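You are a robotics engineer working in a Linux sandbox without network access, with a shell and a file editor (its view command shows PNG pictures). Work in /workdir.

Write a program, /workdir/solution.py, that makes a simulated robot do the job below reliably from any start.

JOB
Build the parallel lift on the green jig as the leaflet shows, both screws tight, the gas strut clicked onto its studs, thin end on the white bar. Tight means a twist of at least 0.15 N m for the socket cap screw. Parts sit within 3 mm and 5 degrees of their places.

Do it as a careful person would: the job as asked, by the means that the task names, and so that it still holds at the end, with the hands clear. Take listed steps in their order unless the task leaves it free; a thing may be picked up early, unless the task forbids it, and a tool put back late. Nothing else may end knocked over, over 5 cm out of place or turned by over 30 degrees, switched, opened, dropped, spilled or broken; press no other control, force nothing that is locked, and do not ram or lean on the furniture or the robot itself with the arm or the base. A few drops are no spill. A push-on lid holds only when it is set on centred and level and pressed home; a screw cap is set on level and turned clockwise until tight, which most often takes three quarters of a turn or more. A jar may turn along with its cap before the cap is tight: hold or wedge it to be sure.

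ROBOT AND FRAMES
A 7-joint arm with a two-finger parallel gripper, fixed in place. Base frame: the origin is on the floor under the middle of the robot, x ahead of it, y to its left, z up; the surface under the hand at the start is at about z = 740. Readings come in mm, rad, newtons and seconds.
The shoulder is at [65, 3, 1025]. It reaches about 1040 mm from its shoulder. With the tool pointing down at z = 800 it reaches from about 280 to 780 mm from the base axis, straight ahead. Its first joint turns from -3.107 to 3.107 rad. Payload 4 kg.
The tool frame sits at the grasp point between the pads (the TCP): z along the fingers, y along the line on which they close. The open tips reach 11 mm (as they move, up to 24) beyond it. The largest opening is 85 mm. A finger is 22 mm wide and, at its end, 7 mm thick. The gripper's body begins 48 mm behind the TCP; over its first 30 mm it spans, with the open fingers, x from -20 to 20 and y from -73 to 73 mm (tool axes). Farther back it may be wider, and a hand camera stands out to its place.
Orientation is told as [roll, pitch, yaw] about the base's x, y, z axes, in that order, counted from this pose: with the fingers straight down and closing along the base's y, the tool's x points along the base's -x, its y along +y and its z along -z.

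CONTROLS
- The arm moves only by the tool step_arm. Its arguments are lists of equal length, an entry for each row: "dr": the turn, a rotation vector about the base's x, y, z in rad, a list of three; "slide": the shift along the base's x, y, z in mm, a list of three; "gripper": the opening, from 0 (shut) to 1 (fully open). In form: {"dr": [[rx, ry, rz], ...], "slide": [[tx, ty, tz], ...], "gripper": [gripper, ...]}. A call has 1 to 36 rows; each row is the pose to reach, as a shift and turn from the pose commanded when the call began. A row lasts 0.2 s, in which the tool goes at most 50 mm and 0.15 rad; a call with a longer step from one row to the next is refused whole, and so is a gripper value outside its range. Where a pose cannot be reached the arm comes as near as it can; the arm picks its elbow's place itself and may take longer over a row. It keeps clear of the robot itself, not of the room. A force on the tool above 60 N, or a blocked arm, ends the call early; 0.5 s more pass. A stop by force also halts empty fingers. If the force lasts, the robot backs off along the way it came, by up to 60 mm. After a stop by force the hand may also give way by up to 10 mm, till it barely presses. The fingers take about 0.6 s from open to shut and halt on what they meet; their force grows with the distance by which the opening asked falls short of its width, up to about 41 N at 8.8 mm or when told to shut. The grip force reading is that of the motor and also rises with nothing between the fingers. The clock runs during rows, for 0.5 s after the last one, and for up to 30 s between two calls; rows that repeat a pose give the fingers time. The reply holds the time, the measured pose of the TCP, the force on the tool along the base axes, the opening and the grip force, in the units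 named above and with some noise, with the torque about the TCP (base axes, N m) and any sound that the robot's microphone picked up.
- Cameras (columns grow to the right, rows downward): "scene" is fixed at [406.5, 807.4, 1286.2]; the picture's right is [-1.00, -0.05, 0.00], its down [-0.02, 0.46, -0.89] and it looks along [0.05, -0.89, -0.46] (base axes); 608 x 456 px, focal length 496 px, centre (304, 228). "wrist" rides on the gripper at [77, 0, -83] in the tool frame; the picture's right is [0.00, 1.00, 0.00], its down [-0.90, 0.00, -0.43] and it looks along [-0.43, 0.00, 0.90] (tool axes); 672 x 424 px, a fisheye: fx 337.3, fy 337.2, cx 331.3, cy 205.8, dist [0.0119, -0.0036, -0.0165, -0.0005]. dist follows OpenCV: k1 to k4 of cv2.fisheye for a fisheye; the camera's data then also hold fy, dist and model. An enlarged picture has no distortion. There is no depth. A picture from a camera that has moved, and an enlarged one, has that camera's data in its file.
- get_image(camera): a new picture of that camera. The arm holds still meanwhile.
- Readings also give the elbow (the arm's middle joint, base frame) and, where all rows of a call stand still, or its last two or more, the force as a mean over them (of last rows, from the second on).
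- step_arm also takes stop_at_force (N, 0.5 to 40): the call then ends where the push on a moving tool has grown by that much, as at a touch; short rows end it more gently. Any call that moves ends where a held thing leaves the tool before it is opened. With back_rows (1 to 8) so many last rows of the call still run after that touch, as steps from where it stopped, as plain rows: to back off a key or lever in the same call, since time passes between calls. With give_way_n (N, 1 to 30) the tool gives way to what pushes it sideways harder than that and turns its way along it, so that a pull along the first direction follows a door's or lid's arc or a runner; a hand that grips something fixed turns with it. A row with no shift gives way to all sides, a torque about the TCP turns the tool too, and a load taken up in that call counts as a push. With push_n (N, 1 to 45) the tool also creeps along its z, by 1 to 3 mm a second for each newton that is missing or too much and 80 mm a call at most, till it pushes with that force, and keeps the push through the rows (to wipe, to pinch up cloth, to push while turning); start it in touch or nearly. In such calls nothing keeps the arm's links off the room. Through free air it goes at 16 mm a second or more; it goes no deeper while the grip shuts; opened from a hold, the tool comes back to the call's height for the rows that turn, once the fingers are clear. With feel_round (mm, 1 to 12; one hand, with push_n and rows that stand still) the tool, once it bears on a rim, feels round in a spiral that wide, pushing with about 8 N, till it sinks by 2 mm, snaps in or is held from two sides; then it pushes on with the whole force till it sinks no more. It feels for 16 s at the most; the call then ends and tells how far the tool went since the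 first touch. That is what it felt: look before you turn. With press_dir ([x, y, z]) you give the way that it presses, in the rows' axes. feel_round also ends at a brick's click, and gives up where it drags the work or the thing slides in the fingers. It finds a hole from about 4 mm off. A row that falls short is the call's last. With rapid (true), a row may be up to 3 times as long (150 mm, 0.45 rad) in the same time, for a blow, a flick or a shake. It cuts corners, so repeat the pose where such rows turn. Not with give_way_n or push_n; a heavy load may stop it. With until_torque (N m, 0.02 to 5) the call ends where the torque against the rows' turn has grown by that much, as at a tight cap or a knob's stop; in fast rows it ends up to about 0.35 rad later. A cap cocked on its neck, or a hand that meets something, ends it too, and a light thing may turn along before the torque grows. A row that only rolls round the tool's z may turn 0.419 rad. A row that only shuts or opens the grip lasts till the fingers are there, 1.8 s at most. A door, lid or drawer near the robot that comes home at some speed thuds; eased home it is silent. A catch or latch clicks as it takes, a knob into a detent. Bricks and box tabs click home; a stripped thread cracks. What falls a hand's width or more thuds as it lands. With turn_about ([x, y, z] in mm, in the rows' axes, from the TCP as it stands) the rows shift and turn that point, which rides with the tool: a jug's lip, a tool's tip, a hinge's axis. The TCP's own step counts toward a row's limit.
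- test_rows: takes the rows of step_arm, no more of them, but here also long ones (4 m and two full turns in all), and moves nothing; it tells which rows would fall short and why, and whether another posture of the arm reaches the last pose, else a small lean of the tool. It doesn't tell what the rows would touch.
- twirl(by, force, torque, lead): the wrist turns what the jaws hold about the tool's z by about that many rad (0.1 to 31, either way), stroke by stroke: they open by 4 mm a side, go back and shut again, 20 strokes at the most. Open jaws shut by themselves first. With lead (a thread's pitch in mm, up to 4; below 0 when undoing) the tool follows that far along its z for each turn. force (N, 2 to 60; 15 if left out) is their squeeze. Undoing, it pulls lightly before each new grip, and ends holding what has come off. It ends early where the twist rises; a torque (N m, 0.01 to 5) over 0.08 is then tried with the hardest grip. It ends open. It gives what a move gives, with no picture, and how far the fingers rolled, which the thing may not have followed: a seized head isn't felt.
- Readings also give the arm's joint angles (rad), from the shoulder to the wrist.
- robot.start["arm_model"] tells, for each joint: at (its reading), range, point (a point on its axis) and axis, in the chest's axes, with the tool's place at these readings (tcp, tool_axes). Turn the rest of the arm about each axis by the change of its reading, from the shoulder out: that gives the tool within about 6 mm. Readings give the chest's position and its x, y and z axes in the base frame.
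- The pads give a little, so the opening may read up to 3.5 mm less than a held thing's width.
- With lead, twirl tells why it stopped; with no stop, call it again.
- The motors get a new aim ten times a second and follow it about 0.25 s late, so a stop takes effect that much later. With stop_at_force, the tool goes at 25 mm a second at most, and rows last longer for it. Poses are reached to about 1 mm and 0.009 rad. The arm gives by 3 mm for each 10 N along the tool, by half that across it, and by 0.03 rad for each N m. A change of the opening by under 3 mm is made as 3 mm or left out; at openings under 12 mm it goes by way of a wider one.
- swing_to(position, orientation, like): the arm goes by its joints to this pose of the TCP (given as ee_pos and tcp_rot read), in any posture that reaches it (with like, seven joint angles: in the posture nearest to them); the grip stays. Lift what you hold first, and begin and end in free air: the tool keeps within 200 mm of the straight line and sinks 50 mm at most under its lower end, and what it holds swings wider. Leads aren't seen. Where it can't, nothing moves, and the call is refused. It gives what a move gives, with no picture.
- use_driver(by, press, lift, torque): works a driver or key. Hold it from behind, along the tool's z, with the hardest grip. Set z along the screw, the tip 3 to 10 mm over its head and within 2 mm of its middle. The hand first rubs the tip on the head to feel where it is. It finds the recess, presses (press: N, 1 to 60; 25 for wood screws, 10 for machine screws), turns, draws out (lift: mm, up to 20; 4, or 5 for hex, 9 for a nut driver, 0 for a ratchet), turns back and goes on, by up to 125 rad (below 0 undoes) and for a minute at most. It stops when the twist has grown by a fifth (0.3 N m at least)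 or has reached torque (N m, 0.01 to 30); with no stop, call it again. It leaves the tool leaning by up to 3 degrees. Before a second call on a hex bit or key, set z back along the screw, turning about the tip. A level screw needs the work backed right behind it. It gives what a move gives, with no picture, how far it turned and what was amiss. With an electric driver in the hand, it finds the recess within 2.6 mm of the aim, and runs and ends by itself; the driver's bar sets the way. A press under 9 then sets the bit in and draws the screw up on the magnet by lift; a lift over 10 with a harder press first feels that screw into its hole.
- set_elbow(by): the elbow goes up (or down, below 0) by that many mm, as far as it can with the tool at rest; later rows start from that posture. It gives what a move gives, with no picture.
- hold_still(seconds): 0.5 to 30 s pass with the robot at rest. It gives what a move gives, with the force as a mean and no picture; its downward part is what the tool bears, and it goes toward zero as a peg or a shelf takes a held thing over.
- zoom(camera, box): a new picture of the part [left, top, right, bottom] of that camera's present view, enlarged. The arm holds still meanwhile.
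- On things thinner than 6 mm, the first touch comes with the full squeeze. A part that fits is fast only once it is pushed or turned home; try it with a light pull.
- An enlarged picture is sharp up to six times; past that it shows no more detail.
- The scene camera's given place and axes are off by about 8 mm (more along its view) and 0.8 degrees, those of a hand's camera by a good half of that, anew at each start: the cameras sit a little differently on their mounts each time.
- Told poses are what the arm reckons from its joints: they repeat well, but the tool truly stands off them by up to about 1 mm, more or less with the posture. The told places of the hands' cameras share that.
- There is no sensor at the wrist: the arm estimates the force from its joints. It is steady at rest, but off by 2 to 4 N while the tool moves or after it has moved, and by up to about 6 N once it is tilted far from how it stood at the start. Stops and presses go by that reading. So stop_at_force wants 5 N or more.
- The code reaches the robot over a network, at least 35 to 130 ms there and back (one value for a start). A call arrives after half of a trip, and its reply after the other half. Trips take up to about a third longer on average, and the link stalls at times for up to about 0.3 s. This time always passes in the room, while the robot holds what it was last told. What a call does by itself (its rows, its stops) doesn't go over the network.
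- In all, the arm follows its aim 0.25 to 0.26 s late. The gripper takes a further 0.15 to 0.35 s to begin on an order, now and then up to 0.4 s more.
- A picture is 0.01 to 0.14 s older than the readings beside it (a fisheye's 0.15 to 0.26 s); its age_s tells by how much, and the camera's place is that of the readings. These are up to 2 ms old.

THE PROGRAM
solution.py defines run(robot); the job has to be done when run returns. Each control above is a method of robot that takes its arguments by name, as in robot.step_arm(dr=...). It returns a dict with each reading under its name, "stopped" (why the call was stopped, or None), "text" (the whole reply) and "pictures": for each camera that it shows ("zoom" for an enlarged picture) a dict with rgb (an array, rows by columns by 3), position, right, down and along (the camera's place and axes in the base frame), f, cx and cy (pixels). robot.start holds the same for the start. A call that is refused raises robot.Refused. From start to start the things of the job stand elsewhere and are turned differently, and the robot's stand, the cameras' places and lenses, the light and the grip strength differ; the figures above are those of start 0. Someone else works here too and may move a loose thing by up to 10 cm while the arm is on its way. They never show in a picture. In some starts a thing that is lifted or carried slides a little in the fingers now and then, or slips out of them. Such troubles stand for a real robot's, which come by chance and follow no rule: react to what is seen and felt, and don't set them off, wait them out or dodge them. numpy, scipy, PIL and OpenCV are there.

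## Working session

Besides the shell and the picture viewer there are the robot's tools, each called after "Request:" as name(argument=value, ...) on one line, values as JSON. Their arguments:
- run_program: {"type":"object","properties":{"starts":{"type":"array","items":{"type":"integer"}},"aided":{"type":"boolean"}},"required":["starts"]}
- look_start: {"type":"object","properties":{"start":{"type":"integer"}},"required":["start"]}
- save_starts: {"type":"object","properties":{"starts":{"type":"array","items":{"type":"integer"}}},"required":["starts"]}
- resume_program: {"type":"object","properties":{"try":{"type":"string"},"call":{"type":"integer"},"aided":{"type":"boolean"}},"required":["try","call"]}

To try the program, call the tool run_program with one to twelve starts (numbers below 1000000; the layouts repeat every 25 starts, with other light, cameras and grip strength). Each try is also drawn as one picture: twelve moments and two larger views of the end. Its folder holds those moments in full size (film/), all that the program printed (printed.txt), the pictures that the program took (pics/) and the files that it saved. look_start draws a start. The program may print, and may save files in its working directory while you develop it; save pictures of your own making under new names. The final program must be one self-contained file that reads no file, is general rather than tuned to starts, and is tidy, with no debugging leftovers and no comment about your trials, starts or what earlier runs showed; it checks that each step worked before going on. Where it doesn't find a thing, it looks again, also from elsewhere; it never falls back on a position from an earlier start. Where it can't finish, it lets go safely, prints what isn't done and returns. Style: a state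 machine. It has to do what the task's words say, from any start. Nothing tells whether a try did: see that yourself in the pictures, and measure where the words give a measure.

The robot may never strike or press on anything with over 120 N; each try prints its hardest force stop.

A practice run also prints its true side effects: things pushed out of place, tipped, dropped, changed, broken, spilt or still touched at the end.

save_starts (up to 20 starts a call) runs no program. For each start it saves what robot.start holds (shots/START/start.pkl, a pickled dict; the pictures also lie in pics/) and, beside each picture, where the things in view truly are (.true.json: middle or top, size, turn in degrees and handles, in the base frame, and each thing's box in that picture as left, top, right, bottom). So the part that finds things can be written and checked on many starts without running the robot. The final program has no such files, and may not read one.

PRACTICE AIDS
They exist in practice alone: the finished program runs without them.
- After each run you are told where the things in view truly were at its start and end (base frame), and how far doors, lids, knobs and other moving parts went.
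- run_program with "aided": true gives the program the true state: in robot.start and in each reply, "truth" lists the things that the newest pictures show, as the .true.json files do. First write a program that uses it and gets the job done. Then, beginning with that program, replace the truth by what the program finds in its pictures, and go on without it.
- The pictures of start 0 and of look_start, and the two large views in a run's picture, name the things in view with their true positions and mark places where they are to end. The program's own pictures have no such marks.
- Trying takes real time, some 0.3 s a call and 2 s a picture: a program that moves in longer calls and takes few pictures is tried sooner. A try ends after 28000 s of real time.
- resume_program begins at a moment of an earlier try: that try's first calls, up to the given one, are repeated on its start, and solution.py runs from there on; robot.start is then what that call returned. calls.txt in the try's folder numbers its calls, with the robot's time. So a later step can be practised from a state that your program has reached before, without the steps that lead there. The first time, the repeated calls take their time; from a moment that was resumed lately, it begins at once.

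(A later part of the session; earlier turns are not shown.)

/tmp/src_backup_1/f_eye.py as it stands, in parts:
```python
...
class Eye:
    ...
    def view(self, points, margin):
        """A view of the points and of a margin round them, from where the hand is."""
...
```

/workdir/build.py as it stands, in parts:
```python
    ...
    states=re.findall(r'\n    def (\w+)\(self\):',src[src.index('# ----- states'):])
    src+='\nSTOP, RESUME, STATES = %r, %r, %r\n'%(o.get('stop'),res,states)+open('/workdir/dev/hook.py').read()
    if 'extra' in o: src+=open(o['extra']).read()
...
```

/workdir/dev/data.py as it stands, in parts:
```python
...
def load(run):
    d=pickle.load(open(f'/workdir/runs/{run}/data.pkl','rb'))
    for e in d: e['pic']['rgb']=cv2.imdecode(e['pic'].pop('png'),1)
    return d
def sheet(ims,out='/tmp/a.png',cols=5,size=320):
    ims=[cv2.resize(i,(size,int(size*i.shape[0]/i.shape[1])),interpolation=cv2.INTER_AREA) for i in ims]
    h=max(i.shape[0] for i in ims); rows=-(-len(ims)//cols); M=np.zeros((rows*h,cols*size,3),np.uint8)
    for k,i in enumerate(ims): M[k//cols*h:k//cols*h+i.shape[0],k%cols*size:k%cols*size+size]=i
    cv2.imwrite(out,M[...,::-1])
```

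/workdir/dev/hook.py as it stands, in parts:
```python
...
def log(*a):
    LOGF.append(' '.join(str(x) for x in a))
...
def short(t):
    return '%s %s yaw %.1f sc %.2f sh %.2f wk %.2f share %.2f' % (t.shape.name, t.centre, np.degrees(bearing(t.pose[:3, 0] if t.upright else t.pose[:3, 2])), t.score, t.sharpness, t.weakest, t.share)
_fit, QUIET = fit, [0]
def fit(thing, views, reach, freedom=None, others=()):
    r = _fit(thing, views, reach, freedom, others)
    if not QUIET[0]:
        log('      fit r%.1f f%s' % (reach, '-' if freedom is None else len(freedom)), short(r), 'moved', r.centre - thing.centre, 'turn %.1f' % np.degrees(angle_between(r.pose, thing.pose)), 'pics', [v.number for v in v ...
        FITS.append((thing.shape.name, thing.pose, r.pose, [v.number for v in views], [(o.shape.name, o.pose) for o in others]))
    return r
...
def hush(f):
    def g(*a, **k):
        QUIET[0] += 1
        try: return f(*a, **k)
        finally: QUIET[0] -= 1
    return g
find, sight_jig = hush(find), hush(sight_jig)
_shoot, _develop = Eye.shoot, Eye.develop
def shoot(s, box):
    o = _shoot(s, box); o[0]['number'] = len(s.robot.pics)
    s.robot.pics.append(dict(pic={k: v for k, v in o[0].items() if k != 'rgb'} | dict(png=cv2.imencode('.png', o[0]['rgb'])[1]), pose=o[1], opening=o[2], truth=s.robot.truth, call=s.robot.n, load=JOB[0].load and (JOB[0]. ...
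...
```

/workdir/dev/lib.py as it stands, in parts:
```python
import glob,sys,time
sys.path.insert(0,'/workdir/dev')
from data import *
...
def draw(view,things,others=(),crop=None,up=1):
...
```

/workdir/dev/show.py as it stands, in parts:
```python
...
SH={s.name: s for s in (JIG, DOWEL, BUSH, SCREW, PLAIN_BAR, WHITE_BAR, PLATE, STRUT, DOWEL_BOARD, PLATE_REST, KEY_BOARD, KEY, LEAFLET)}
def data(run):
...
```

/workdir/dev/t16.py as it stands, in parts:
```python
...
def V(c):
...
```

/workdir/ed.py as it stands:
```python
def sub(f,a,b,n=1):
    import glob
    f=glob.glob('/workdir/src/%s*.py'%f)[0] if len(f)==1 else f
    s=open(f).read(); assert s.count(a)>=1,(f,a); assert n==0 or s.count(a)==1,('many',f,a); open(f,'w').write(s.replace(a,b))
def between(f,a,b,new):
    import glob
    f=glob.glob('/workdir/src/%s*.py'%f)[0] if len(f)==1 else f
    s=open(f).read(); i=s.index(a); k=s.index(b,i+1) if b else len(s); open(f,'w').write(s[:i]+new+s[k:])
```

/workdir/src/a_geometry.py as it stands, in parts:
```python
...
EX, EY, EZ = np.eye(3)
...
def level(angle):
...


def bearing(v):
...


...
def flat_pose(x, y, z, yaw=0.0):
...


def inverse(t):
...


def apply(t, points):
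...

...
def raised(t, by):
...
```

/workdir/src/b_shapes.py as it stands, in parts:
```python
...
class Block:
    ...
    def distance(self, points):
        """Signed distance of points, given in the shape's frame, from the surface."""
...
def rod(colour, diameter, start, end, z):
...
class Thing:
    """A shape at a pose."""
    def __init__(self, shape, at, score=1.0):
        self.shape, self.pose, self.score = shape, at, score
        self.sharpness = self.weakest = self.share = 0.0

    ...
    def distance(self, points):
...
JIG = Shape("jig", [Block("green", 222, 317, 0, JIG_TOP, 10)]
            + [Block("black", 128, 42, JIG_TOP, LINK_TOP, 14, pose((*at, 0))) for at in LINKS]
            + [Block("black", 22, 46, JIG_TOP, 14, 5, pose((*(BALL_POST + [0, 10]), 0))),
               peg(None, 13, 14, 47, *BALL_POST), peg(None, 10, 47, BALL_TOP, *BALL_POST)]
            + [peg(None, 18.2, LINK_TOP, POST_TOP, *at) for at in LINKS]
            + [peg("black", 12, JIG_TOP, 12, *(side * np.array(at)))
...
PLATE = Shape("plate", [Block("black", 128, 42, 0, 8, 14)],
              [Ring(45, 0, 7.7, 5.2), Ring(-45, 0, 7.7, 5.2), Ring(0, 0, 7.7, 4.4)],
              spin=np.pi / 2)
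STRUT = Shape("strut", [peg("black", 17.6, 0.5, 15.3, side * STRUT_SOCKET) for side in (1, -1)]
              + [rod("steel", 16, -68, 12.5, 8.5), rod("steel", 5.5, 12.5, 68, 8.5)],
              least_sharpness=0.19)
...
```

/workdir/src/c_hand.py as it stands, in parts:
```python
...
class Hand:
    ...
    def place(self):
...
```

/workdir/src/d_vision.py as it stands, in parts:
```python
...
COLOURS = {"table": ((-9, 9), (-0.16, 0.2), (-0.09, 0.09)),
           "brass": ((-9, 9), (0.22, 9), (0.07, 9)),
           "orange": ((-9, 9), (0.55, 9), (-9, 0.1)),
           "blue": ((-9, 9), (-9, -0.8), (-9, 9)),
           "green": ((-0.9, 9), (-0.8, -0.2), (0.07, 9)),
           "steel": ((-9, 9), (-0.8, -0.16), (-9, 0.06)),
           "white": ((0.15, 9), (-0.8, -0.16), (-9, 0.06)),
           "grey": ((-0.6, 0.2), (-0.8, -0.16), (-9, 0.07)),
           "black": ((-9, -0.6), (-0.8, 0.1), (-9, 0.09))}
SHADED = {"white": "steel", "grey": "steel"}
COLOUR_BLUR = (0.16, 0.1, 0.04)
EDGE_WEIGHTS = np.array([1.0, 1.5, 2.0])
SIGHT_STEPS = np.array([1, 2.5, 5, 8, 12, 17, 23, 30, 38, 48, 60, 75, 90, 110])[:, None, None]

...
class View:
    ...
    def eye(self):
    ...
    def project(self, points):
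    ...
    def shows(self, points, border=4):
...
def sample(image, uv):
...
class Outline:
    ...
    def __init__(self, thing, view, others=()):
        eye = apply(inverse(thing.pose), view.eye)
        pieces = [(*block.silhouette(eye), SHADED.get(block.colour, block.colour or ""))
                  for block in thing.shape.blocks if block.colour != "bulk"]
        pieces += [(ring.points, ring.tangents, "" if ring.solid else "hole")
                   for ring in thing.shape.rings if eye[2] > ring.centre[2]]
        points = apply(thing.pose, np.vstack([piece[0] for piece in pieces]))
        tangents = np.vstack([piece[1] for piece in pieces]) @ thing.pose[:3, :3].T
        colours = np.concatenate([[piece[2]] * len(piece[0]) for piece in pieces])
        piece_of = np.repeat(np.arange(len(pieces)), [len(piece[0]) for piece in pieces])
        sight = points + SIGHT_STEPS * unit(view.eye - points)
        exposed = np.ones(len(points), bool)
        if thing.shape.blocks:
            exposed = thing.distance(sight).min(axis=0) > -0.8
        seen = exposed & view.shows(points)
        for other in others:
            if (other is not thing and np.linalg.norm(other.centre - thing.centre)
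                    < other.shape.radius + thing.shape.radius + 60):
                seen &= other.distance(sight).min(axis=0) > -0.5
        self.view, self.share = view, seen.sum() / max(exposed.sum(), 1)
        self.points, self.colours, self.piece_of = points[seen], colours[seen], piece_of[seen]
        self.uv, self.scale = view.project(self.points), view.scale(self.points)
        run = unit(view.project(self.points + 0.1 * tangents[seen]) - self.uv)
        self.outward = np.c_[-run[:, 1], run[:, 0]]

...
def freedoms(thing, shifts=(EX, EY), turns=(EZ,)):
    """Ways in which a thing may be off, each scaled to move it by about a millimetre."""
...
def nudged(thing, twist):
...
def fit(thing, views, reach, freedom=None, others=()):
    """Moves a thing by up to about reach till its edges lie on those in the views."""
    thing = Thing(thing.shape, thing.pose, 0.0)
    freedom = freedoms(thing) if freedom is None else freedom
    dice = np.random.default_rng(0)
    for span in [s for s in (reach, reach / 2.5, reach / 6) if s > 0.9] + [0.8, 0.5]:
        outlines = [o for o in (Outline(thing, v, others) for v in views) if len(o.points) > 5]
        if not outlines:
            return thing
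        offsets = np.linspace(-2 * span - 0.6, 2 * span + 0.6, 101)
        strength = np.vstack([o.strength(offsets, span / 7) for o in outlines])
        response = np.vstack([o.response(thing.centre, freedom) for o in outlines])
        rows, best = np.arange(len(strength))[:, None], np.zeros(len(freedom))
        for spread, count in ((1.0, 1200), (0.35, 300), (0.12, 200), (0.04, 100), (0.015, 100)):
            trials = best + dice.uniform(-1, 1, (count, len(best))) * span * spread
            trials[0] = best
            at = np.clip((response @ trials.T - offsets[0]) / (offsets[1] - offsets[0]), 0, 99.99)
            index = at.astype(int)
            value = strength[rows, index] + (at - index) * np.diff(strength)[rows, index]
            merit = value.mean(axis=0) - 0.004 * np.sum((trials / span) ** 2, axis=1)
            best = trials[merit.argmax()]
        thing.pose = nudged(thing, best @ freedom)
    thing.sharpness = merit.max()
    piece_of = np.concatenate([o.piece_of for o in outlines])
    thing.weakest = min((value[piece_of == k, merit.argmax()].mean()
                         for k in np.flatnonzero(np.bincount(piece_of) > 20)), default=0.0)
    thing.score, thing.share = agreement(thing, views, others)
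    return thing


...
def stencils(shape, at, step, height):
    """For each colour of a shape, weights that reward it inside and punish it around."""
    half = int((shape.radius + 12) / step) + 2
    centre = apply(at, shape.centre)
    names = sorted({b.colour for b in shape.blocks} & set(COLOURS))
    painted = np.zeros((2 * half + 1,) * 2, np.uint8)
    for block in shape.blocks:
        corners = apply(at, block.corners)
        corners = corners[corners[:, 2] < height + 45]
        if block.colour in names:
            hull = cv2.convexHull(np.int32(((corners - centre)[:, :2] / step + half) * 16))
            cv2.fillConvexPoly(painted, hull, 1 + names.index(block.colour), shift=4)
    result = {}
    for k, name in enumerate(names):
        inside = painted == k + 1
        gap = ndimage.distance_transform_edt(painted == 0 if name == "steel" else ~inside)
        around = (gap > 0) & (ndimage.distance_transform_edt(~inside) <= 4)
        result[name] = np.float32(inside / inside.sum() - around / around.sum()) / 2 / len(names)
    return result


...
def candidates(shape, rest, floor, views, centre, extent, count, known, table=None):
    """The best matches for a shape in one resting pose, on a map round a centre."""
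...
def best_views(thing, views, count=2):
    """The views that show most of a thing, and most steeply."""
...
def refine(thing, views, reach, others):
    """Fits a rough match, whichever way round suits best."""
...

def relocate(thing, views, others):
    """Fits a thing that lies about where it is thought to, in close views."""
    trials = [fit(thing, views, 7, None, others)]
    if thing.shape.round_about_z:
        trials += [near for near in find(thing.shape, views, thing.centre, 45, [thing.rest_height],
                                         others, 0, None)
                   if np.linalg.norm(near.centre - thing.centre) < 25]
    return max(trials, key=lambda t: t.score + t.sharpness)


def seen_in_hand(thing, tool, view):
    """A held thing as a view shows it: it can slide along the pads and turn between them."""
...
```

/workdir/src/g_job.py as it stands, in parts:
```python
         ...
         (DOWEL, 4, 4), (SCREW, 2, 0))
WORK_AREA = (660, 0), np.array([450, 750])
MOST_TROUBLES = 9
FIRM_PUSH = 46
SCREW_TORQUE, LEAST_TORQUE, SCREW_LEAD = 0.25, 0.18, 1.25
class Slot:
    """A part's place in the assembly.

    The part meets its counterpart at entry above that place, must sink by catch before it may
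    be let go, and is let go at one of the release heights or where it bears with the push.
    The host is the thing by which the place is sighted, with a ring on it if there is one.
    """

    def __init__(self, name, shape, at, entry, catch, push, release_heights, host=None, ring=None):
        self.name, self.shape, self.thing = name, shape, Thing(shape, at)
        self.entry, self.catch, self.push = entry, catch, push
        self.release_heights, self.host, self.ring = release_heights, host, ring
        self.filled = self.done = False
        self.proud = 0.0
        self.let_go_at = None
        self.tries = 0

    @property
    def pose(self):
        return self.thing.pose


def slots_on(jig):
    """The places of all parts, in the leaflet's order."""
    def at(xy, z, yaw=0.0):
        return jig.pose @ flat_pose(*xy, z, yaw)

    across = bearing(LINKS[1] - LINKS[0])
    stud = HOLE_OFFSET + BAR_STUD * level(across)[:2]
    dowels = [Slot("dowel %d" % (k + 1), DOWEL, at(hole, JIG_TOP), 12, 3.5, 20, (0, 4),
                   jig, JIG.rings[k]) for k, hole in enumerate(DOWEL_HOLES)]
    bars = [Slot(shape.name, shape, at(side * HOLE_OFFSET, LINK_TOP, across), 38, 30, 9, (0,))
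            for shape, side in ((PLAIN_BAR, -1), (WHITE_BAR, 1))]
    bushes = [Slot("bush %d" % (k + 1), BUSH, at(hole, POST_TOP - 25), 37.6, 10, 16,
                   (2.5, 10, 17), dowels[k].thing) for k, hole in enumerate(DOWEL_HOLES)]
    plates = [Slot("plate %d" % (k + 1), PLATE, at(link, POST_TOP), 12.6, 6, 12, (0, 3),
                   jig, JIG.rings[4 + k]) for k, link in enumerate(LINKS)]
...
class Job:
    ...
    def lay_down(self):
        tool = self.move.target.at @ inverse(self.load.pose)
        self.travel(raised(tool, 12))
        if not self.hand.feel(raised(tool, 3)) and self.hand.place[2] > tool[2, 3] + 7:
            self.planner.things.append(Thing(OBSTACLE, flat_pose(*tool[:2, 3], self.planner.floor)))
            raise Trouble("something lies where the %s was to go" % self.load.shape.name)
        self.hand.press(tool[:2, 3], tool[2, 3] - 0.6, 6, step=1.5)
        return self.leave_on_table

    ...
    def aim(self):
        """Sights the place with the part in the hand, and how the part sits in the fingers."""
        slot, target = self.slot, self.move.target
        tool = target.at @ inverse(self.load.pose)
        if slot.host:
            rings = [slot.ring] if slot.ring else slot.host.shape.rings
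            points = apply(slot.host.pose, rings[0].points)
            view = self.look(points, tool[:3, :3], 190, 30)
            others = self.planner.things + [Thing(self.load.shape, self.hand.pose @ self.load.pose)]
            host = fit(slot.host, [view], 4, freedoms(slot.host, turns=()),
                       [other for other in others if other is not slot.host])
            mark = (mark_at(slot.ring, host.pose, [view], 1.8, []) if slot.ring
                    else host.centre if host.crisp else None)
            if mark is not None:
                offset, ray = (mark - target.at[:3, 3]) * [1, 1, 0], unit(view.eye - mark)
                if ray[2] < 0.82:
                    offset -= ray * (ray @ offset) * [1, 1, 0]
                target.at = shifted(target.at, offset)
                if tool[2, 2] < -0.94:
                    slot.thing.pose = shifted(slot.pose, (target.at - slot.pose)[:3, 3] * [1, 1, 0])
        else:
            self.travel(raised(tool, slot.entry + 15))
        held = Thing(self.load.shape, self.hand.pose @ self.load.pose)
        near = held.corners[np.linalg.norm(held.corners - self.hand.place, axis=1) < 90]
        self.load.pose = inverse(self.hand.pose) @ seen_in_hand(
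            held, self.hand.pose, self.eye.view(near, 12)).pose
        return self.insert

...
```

View /tmp/a.png

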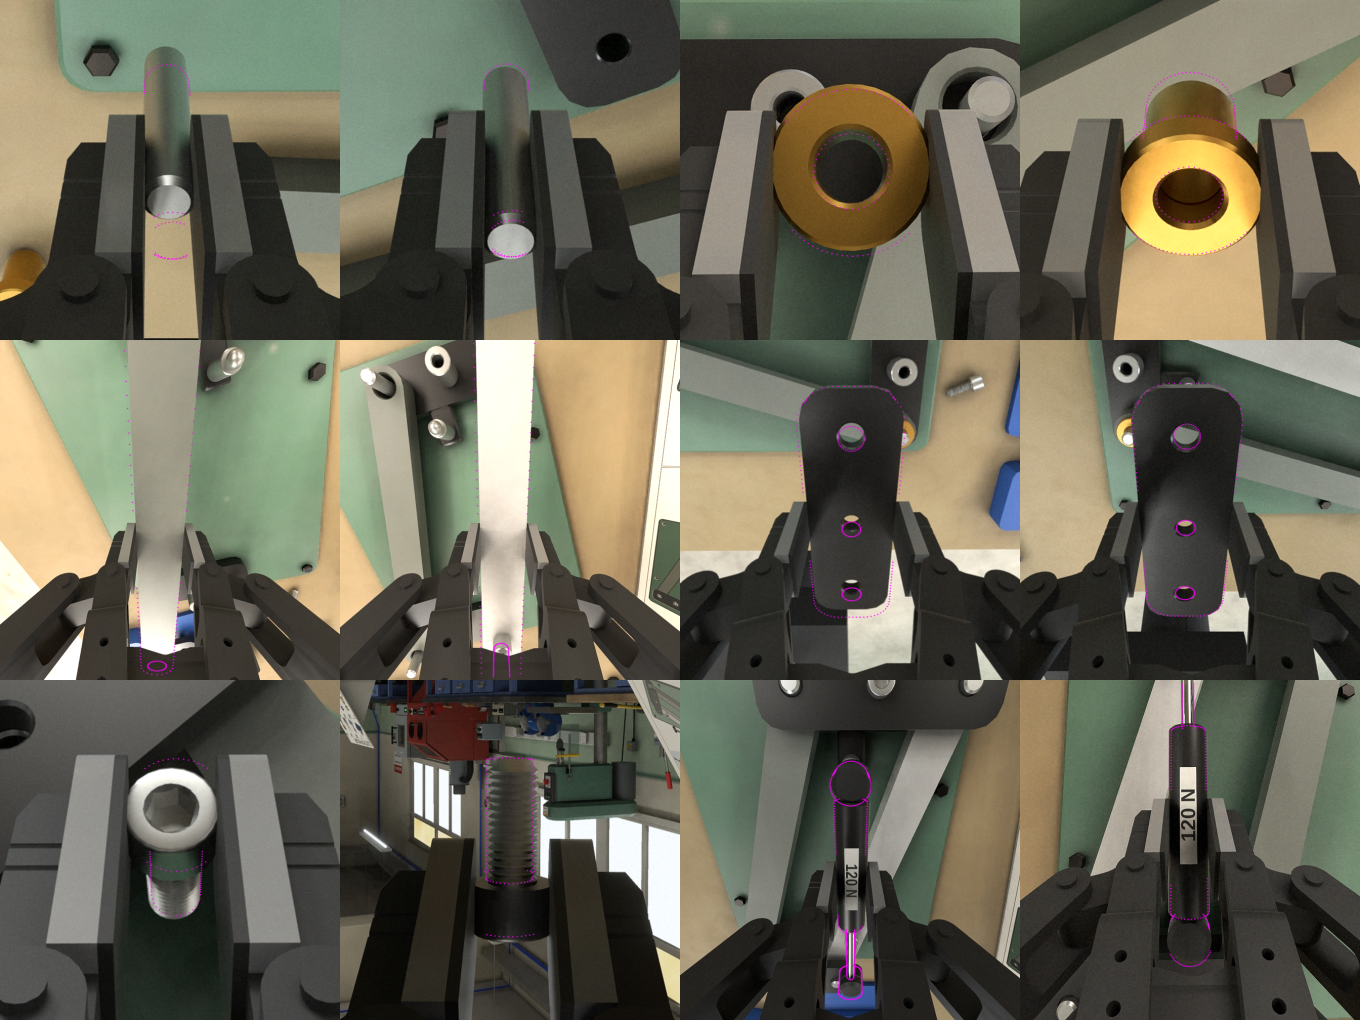

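```bash
cd /workdir && python - <<'E'
from ed import *
between('d','def seen_in_hand',None,'''def slide_in_hand(thing, view):
    """How far a held thing has slid down between the pads, where the view shows that clearly."""
    slides = np.arange(-1.5, 14.0)
    sharpness = np.array([fit(Thing(thing.shape, raised(thing.pose, -slide)), [view], 1.0,
                              freedoms(thing, (EX, EY, EZ / 2), ())).sharpness for slide in slides])
    clear = sharpness.max() > max(sharpness[slides < 2].max() + 0.05, thing.shape.least_sharpness)
    return slides[sharpness.argmax()] if clear else 0.0
''')
E
cd dev && cat > t17.py <<'E'
from t16 import *
import collections
R=collections.defaultdict(list); t0=time.time()
slides=np.arange(-8.5,14.0)
for i,c in enumerate(cases):
    if i%2!=int(sys.argv[1]): continue
    v=V(c); th=Thing(SH[c['name']],c['pose'])
    c['scan']=np.array([fit(Thing(th.shape, raised(th.pose, -s)), [v], 1.0, freedoms(th, (EX, EY, EZ / 2), ())).sharpness for s in slides])
    R[c['name']].append((c['id'],c['off'],c['scan']))
pickle.dump(dict(R),open('/tmp/scan%s.pkl'%sys.argv[1],'wb')); print(time.time()-t0)
E
python t17.py 0 & python t17.py 1; wait; python - <<'E'
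import pickle,numpy as np
np.set_printoptions(precision=2,suppress=True,linewidth=220)
A,B=[pickle.load(open('/tmp/scan%d.pkl'%i,'rb')) for i in (0,1)]
sl=np.arange(-8.5,14.0)
for n in A:
    L=A[n]+B[n]; o=np.array([-l[1][2] for l in L]); S=np.array([l[2] for l in L])
    g0=S[:,(sl>-2)].max(1)-S[:,abs(sl)<2].max(1)
    g6=S.max(1)-S[:,abs(sl+6)<2].max(1); e6=sl[S.argmax(1)]-o
    print(n,len(L),'false gain',np.sort(g0[o<2.2])[-4:],'real',[(a.round(1),b.round(2),c) for a,b,c in zip(o[o>=2.2],g0[o>=2.2],sl[S.argmax(1)][o>=2.2])],'| s=6 gain',np.percentile(g6,[5,25,50]),'err',np.percentile(e6,[0,10,50,90,100]))
E
```

```text
55.265190839767456
57.34744644165039
dowel 72 false gain [0. 0. 0. 0.] real [(np.float64(10.0), np.float64(0.2), np.float64(10.5))] | s=6 gain [0.16 0.22 0.24] err [-2.02 -1.    0.1   1.54  3.06]
plain bar 17 false gain [0. 0. 0. 0.] real [(np.float64(3.3), np.float64(0.02), np.float64(5.5))] | s=6 gain [0.04 0.05 0.07] err [-2.46 -1.77 -0.72  0.22  2.19]
bush 60 false gain [0. 0. 0. 0.] real [] | s=6 gain [0.12 0.21 0.23] err [-1.2  -0.39  0.51  1.41  2.7 ]
plate 30 false gain [0. 0. 0. 0.] real [(np.float64(5.5), np.float64(0.17), np.float64(5.5))] | s=6 gain [0.11 0.18 0.22] err [-1.45 -0.58  0.1   1.31  1.83]
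screw 28 false gain [0. 0. 0. 0.] real [(np.float64(2.5), np.float64(0.0), np.float64(2.5))] | s=6 gain [0.   0.03 0.04] err [-7.71 -1.4   0.2   1.33  1.67]
strut 13 false gain [0. 0. 0. 0.] real [] | s=6 gain [0.01 0.01 0.01] err [-8.85 -7.97  0.13  1.25  1.98]
white bar 16 false gain [0. 0. 0. 0.] real [(np.float64(3.9), np.float64(0.0), np.float64(2.5))] | s=6 gain [0.   0.01 0.04] err [-8.96 -5.17 -1.32 -0.24  0.28]
```

```bash
cd /workdir && python - <<'E'
from ed import *
sub('d','sharpness[slides < 2].max() + 0.05','sharpness[slides < 2].max() + 0.025')
sub('g','''        self.load.pose = inverse(self.hand.pose) @ seen_in_hand(
            held, self.hand.pose, self.eye.view(near, 12)).pose
''','''        slide = slide_in_hand(held, self.eye.view(near, 14))
        self.load.pose = inverse(self.hand.pose) @ raised(held.pose, -slide)
''')
sub('g','self.hand.place[2] > tool[2, 3] + 7:','self.hand.place[2] > tool[2, 3] + 9:')
sub('/workdir/dev/hook.py','find, sight_jig = hush(find), hush(sight_jig)','''find, sight_jig = hush(find), hush(sight_jig)
_slide = hush(slide_in_hand)
def slide_in_hand(t, v):
    r = _slide(t, v); log('      SLIDE', r); return r''')
import re,glob,collections,numpy as np
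S=collections.defaultdict(list)
for f in sorted(glob.glob('runs/028*/log.txt')+glob.glob('runs/030*/log.txt')+glob.glob('runs/033*/log.txt')):
    n=0
    for l in open(f):
        if l.startswith('== find_parts'): n+=1
        m=re.match(r'       (\w[\w ]*) \[(.*)\] yaw \S+ sc (\S+) sh (\S+) wk \S+ share (\S+)',l)
        if m and float(m[4])>0: S[m[1]].append((float(m[3]),float(m[4]),float(m[5]),f[5:16]+':%d'%n))
for k,L in S.items():
    L=sorted(set(L)); print(k,len(L),'median',L[len(L)//2][:2],'low',' '.join('%.2f/%.2f/%.1f(%s)'%l for l in L[:5]))
E
```

```text
white bar 44 median (0.96, 0.49) low 0.88/0.63/0.6(028_start4/:2) 0.90/0.50/0.8(030_start6/:1) 0.93/0.51/0.8(030_start12:1) 0.93/0.55/1.0(033_start15:1) 0.93/0.61/1.0(030_start12:2)
leaflet 76 median (0.88, 0.57) low 0.43/0.25/0.4(033_start13:3) 0.44/0.25/0.4(033_start13:6) 0.45/0.25/0.4(033_start13:9) 0.63/0.29/0.6(033_start13:5) 0.63/0.29/0.6(033_start13:8)
key 76 median (0.59, 0.49) low 0.48/0.50/0.9(030_start9/:2) 0.48/0.50/0.9(030_start9/:5) 0.49/0.53/1.0(028_start3/:2) 0.50/0.50/1.0(030_start12:1) 0.50/0.55/1.0(033_start14:3)
plate 106 median (0.8, 0.63) low 0.41/0.55/0.6(030_start9/:8) 0.41/0.56/0.7(030_start9/:5) 0.42/0.56/0.6(030_start9/:2) 0.47/0.55/0.8(033_start17:1) 0.53/0.63/1.0(033_start15:1)
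dowel board 76 median (0.98, 0.75) low 0.95/0.71/1.0(030_start7/:2) 0.95/0.75/0.9(030_start7/:1) 0.96/0.74/0.9(033_start13:6) 0.96/0.76/0.9(033_start13:3) 0.96/0.76/0.9(033_start13:9)
plate rest 76 median (0.93, 0.62) low 0.71/0.53/0.4(033_start17:1) 0.74/0.57/0.4(030_start10:3) 0.74/0.58/0.4(030_start10:6) 0.74/0.58/0.4(030_start10:9) 0.75/0.55/0.3(030_start9/:2)
key board 76 median (0.96, 0.73) low 0.82/0.61/0.7(028_start8/:1) 0.83/0.64/1.0(030_start7/:1) 0.85/0.60/0.6(028_start1/:1) 0.87/0.61/0.8(030_start11:2) 0.87/0.62/1.0(030_start10:5)
plain bar 29 median (0.95, 0.64) low 0.33/0.14/0.8(033_start13:9) 0.33/0.15/0.7(033_start13:6) 0.33/0.15/0.7(033_start13:3) 0.33/0.21/0.5(033_start13:8) 0.84/0.55/1.0(030_start10:1)
strut 76 median (0.8, 0.5) low 0.71/0.45/1.0(030_start10:10) 0.73/0.46/1.0(030_start10:1) 0.73/0.49/1.0(033_start16:1) 0.74/0.46/1.0(030_start10:4) 0.74/0.46/1.0(030_start12:2)
bush 208 median (0.84, 0.58) low 0.54/0.53/0.8(033_start14:1) 0.56/0.50/1.0(033_start13:3) 0.56/0.50/1.0(033_start13:6) 0.57/0.50/1.0(033_start13:9) 0.69/0.52/1.0(028_start4/:2)
dowel 79 median (0.53, 0.54) low 0.35/0.48/0.8(028_start1/:1) 0.39/0.47/0.8(030_start6/:1) 0.39/0.48/0.8(030_start6/:1) 0.43/0.46/0.8(028_start3/:1) 0.43/0.48/0.8(028_start1/:3)
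screw 129 median (0.75, 0.41) low 0.35/0.19/1.0(030_start10:1) 0.35/0.23/1.0(028_start5/:8) 0.44/0.22/0.9(028_start5/:5) 0.45/0.29/1.0(028_start5/:7) 0.46/0.30/1.0(028_start5/:4)
```

```bash
cd /workdir/dev && cat > t18.py <<'E'
from show import *
import collections
R=collections.defaultdict(list)
for run in ['028_start1','028_start5','030_start7','030_start12','033_start14','033_start17','033_start18']:
    D=data(run); n=collections.Counter()
    for F in D['fits']:
        if F[0] in('screw','dowel','strut') and len(F[3])==1:
            e=D['pics'][F[3][0]]
            kind=F[0]+(' held' if e.get('load') and e['load'][0]==F[0] else ' built' if F[0]=='dowel' and F[2][2,3]>746.5 else '')
            n[kind]+=1
            if n[kind]>5: continue
            out=[]
            for lo in (-9,-1.2,-0.9,-0.6):
                COLOURS['steel']=((lo,9),)+COLOURS['steel'][1:]
                v=view(D,F[3][0]); t=fit(Thing(SH[F[0]],F[2]),[v],1,None,[Thing(SH[a],b) for a,b in F[4] if a in SH]); out+= [t.score,t.sharpness]
            R[kind].append(out)
    k=[F for F in D['fits'] if F[0]=='plate' and len(F[3])==1][-1]; v=view(D,k[3][0])
    pts=apply(k[2],[(x,y,8) for x in (-25,-15,15,25) for y in (-10,0,10)]); pts=pts[v.shows(pts)]
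    print(run,'plate lightness',np.sort(sample(v.features,v.project(pts)[:,None])[:,0,0])[[0,-1]] if len(pts) else None)
for k,a in R.items(): print(k,len(a),'median',np.median(a,0),'min',np.min(a,0))
E
python t18.py
```

```text
028_start1 plate lightness [-0.85  0.27]
028_start5 plate lightness [-0.51 -0.32]
030_start7 plate lightness [-0.68 -0.42]
030_start12 plate lightness [-0.76 -0.21]
033_start14 plate lightness [-1.86 -0.63]
033_start17 plate lightness [-0.96 -0.22]
033_start18 plate lightness [-0.83 -0.4 ]
dowel 35 median [0.93 0.54 0.93 0.54 0.93 0.54 0.93 0.55] min [0.28 0.35 0.28 0.35 0.28 0.35 0.28 0.35]
dowel held 35 median [0.29 0.4  0.35 0.4  0.39 0.4  0.42 0.41] min [0.16 0.15 0.13 0.15 0.1  0.15 0.17 0.15]
dowel built 35 median [0.17 0.42 0.75 0.49 0.84 0.52 0.9  0.57] min [0.01 0.36 0.38 0.36 0.44 0.36 0.67 0.37]
screw 33 median [0.74 0.21 0.74 0.22 0.74 0.22 0.74 0.21] min [0.12 0.16 0.12 0.16 0.12 0.16 0.12 0.16]
screw held 24 median [0.17 0.22 0.24 0.23 0.2  0.22 0.16 0.22] min [0.   0.15 0.07 0.15 0.04 0.15 0.01 0.14]
strut 8 median [0.82 0.37 0.68 0.34 0.59 0.32 0.47 0.31] min [0.59 0.25 0.47 0.25 0.32 0.24 0.23 0.24]
strut held 10 median [0.27 0.31 0.34 0.31 0.22 0.3  0.18 0.29] min [0.19 0.23 0.17 0.24 0.1  0.23 0.09 0.21]
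```

```bash
cd /workdir && cat dev/t13.py dev/t14.py && cp -r src /tmp/src_ctx4_a && python - <<'E'
from ed import *
sub('d','''           "steel": ((-9, 9), (-0.8, -0.16), (-9, 0.06)),
''','''           "neutral": ((-9, 9), (-0.8, -0.16), (-9, 0.06)),
           "steel": ((-0.45, 9), (-0.8, -0.16), (-9, 0.06)),
''')
sub('d','SHADED = {"white": "steel", "grey": "steel"}','SHADED = {"white": "neutral", "grey": "neutral"}')
sub('d','if name == "steel" else','if name == "neutral" else')
sub('b','[rod("steel", 16, -68, 12.5, 8.5), rod("steel", 5.5, 12.5, 68, 8.5)]','[rod("neutral", 16, -68, 12.5, 8.5), rod("neutral", 5.5, 12.5, 68, 8.5)]')
sub('b','''    @property
    def rest_height(self):
        return self.pose[2, 3] - self.shape.rests[0 if self.upright else -1][2, 3]
''','''    @property
    def merit(self):
        return self.score + self.sharpness

    @property
    def rest(self):
        return self.shape.rests[0 if self.upright else -1]

    @property
    def rest_height(self):
        return self.pose[2, 3] - self.rest[2, 3]

    @property
    def slope(self):
        """The turn, as a rotation vector, by which the thing is off a level rest."""
        axis = self.pose[:3, 2]
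        resting = 0.0 if self.upright or not self.shape.round_about_z else np.arccos(self.rest[2, 2])
        return np.cross(EZ, level(bearing(axis))) * (np.arccos(np.clip(axis[2], -1, 1)) - resting)
''')
sub('b','self.sharpness = self.weakest = self.share = 0.0','self.sharpness = self.share = 0.0')
between('d','    piece_of = np.concatenate([o.piece_of','    thing.score, thing.share = agreement','')
sub('d','        piece_of = np.repeat(np.arange(len(pieces)), [len(piece[0]) for piece in pieces])\n','')
sub('d','self.points, self.colours, self.piece_of = points[seen], colours[seen], piece_of[seen]','self.points, self.colours = points[seen], colours[seen]')
sub('/workdir/dev/hook.py','t.sharpness, t.weakest, t.share)','t.sharpness, np.linalg.norm(t.slope), t.share)')
between('d','def relocate','def slide_in_hand','''def fit_anyhow(thing, views, reach, others):
    """Fits a thing that may lie at any height and slope; if it is nearly level, it is put so."""
    for span in (reach, reach / 3):
        shape = thing.shape
        along = level(bearing(thing.pose[:3, 2 if shape.round_about_z else 0]))
        turns = [EZ, np.cross(EZ, along)]
        if thing.upright:
            turns.append(along * shape.radius / 25)
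        thing = fit(thing, views, span, freedoms(thing, (EX, EY, EZ), turns), others)
    flat = Thing(thing.shape, nudged(thing, np.r_[-thing.slope, 0, 0, 0]))
    if np.abs(flat.corners - thing.corners).max() < 1.5:
        thing.pose = flat.pose
    return thing


def is_borne(thing, things, floor):
    """Whether a thing touches the table or another thing, and is not sunk into one."""
    shell = thing.shell
    gaps = np.min([shell[:, 2] - floor] + [other.distance(shell) for other in things], axis=0)
    return gaps.min() < 4 and np.percentile(gaps, 15) > -4


def find_fallen(shape, views, floor, known, table, places):
    """Things of a shape that lie on others or lean on them, or have dropped into their places."""
    rough = [thing for rest in shape.rests for perch in PERCHES
             for thing in candidates(shape, rest, floor + perch, views, *WORK_AREA, 4, known, table)]
    reach = 4 + shape.radius / 14
    rough = [refine(thing, views, reach, known) for thing in sorted(rough, key=lambda t: -t.score)[:24]]
    rough = sorted(rough, key=lambda t: -t.merit)[:10] + [Thing(shape, at) for at in places]
    fitted = [fit_anyhow(thing, best_views(thing, views, 4), reach, known) for thing in rough]
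    return [thing for thing in fitted if thing.confirmed and is_borne(thing, known, floor)]


def relocate(thing, views, others):
    """Fits a thing that lies about where it is thought to, in close views."""
    trials = [fit(thing, views, 7, None, others)]
    if thing.shape.round_about_z:
        trials += [near for near in find(thing.shape, views, thing.centre, 45, [thing.rest_height],
                                         others, 0, None)
                   if np.linalg.norm(near.centre - thing.centre) < 25]
    return max(trials, key=lambda t: t.merit)


''')
sub('d','SIGHT_STEPS =','''WORK_AREA = (660, 0), np.array([450, 750])
PERCHES = (0, 8, 16, 24, 32, 40, 48, 56)
SIGHT_STEPS =''')
sub('g','WORK_AREA = (660, 0), np.array([450, 750])\n','')
E
cat > dev/t19.py <<'E'
"""t19.py RUN firstpic shape : stray search on a survey"""
from show import *
def world(D,k0):
    call=D['pics'][k0]['call']; s=D['snaps'][max(c for c in D['snaps'] if c<call)]
    jig=Thing(JIG,s['jig']); slots=slots_on(jig)
    for sl,d in zip(slots,s['slots']): sl.thing.pose=d['at']; sl.filled=d['filled']
    return s,jig,slots
def sh(t): return '%s %s slope %.2f sc %.2f sh %.2f share %.2f'%(t.shape.name,t.centre,np.linalg.norm(t.slope),t.score,t.sharpness,t.share)
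if __name__=='__main__':
    D=data(sys.argv[1]); k0=int(sys.argv[2]); shape=SH[sys.argv[3]]
    views=[view(D,k) for k in range(k0,k0+10)]
    s,jig,slots=world(D,k0)
    known=[jig]+[x.thing for x in slots if x.filled and not (len(sys.argv)>4 and x.name==sys.argv[4])]+[Thing(SH[n],p) for n,p in s['loose'] if n!=shape.name]
    t0=time.time()
    places=[raised(x.pose,h) for x in slots if x.shape is shape and x.thing not in known for h in (0,9,18)]
    F=find_fallen(shape,views,s['floor'],known,s['table'],places)
    print(time.time()-t0)
    for t in sorted(F,key=lambda t:-t.merit): print(sh(t))
E
cd dev; python t19.py 028_start5 89 screw "screw 2" & python t19.py 033_start13 36 "plain bar" > /tmp/o2; wait; cat /tmp/o2
```

```text
import resource
from show import *
rss=lambda:resource.getrusage(resource.RUSAGE_SELF).ru_maxrss/1024
print('import',rss())
D=data('028_start4'); print('data',rss())
class R:
    Refused=KeyError
    def __init__(s,n): s.start=pickle.load(open(f'/workdir/shots/{n}/start.pkl','rb'))
j=Job(R(4)); s=D['snaps'][44]; j.jig=Thing(JIG,s['jig']); j.eye.correction,j.eye.table_colour=s['corr'],s['colour']; j.planner.floor=s['floor']; j.slots=slots_on(j.jig)
j.shots=[(dict(e['pic'],rgb=cv2.imdecode(e['pic']['png'],1)),e['pose'],e['opening']) for e in D['pics'][:10]]
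print(j.shots[0][0]['rgb'].shape,rss()); t=time.time()
j.take_stock(STOCK); print('stock',rss(),time.time()-t)
from show import *
D=data('028_start5'); ims=[]
t=Thing(SCREW,flat_pose(536,-230,793.5,0)@SCREW.rests[0]); big=Thing(PLATE,flat_pose(545,-228,793))
V=[view(D,k) for k in range(89,99)]
for v in best_views(t,V,4): ims.append(draw(v,[],crop=big))
sheet(ims,cols=4,size=330)
16.143993854522705
screw [ 535.62 -229.85  799.56] slope 0.00 sc 0.61 sh 0.49 share 1.00
screw [ 819.88 -444.58  761.43] slope 0.00 sc 0.56 sh 0.45 share 1.00
screw [ 823.53 -433.09  761.17] slope 0.00 sc 0.54 sh 0.45 share 1.00
14.56902813911438
plain bar [450.    99.66 770.35] slope 0.00 sc 0.74 sh 0.56 share 0.93
plain bar [450.01  99.67 770.23] slope 0.00 sc 0.74 sh 0.56 share 0.93
plain bar [449.99  99.68 770.26] slope 0.00 sc 0.74 sh 0.56 share 0.93
plain bar [449.99  99.67 770.27] slope 0.00 sc 0.74 sh 0.56 share 0.93
plain bar [450.04  99.65 770.38] slope 0.00 sc 0.74 sh 0.55 share 0.96
plain bar [450.04  99.66 770.3 ] slope 0.00 sc 0.74 sh 0.55 share 0.96
plain bar [446.9   89.62 770.34] slope 0.03 sc 0.77 sh 0.38 share 0.94
plain bar [446.63  88.58 770.59] slope 0.00 sc 0.77 sh 0.37 share 0.95
plain bar [449.89  99.95 779.4 ] slope 0.16 sc 0.65 sh 0.37 share 0.97
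plain bar [449.09  92.61 782.31] slope 0.03 sc 0.51 sh 0.33 share 0.93
```

```bash
cd /workdir/dev && python - <<'E'
from t19 import *
D=data('028_start5'); V=[view(D,k) for k in range(89,99)]
print({(t['name'],tuple(t['centre'])) for k in range(89,99) for t in D['pics'][k]['truth'] if np.hypot(t['centre'][0]-820,t['centre'][1]+440)<120})
s,jig,slots=world(D,89); print([(n,p[:3,3]) for n,p in s['loose']])
big=Thing(PLATE,flat_pose(820,-440,755))
sheet([draw(v,[],crop=big) for v in best_views(big,V,3)],cols=3,size=300)
E
```

```text
{('short gas strut', (831.0, -414.0, 749.0))}
[('leaflet', array([772.88, -36.99, 739.58])), ('key', array([ 417.95, -478.6 ,  739.58])), ('dowel board', array([448.3 , 287.96, 739.58])), ('plate rest', array([ 619.21, -419.23,  739.58])), ('key board', array([ 424.23, -428.81,  739.58])), ('strut', array([ 831.76, -413.35,  739.58]))]
```

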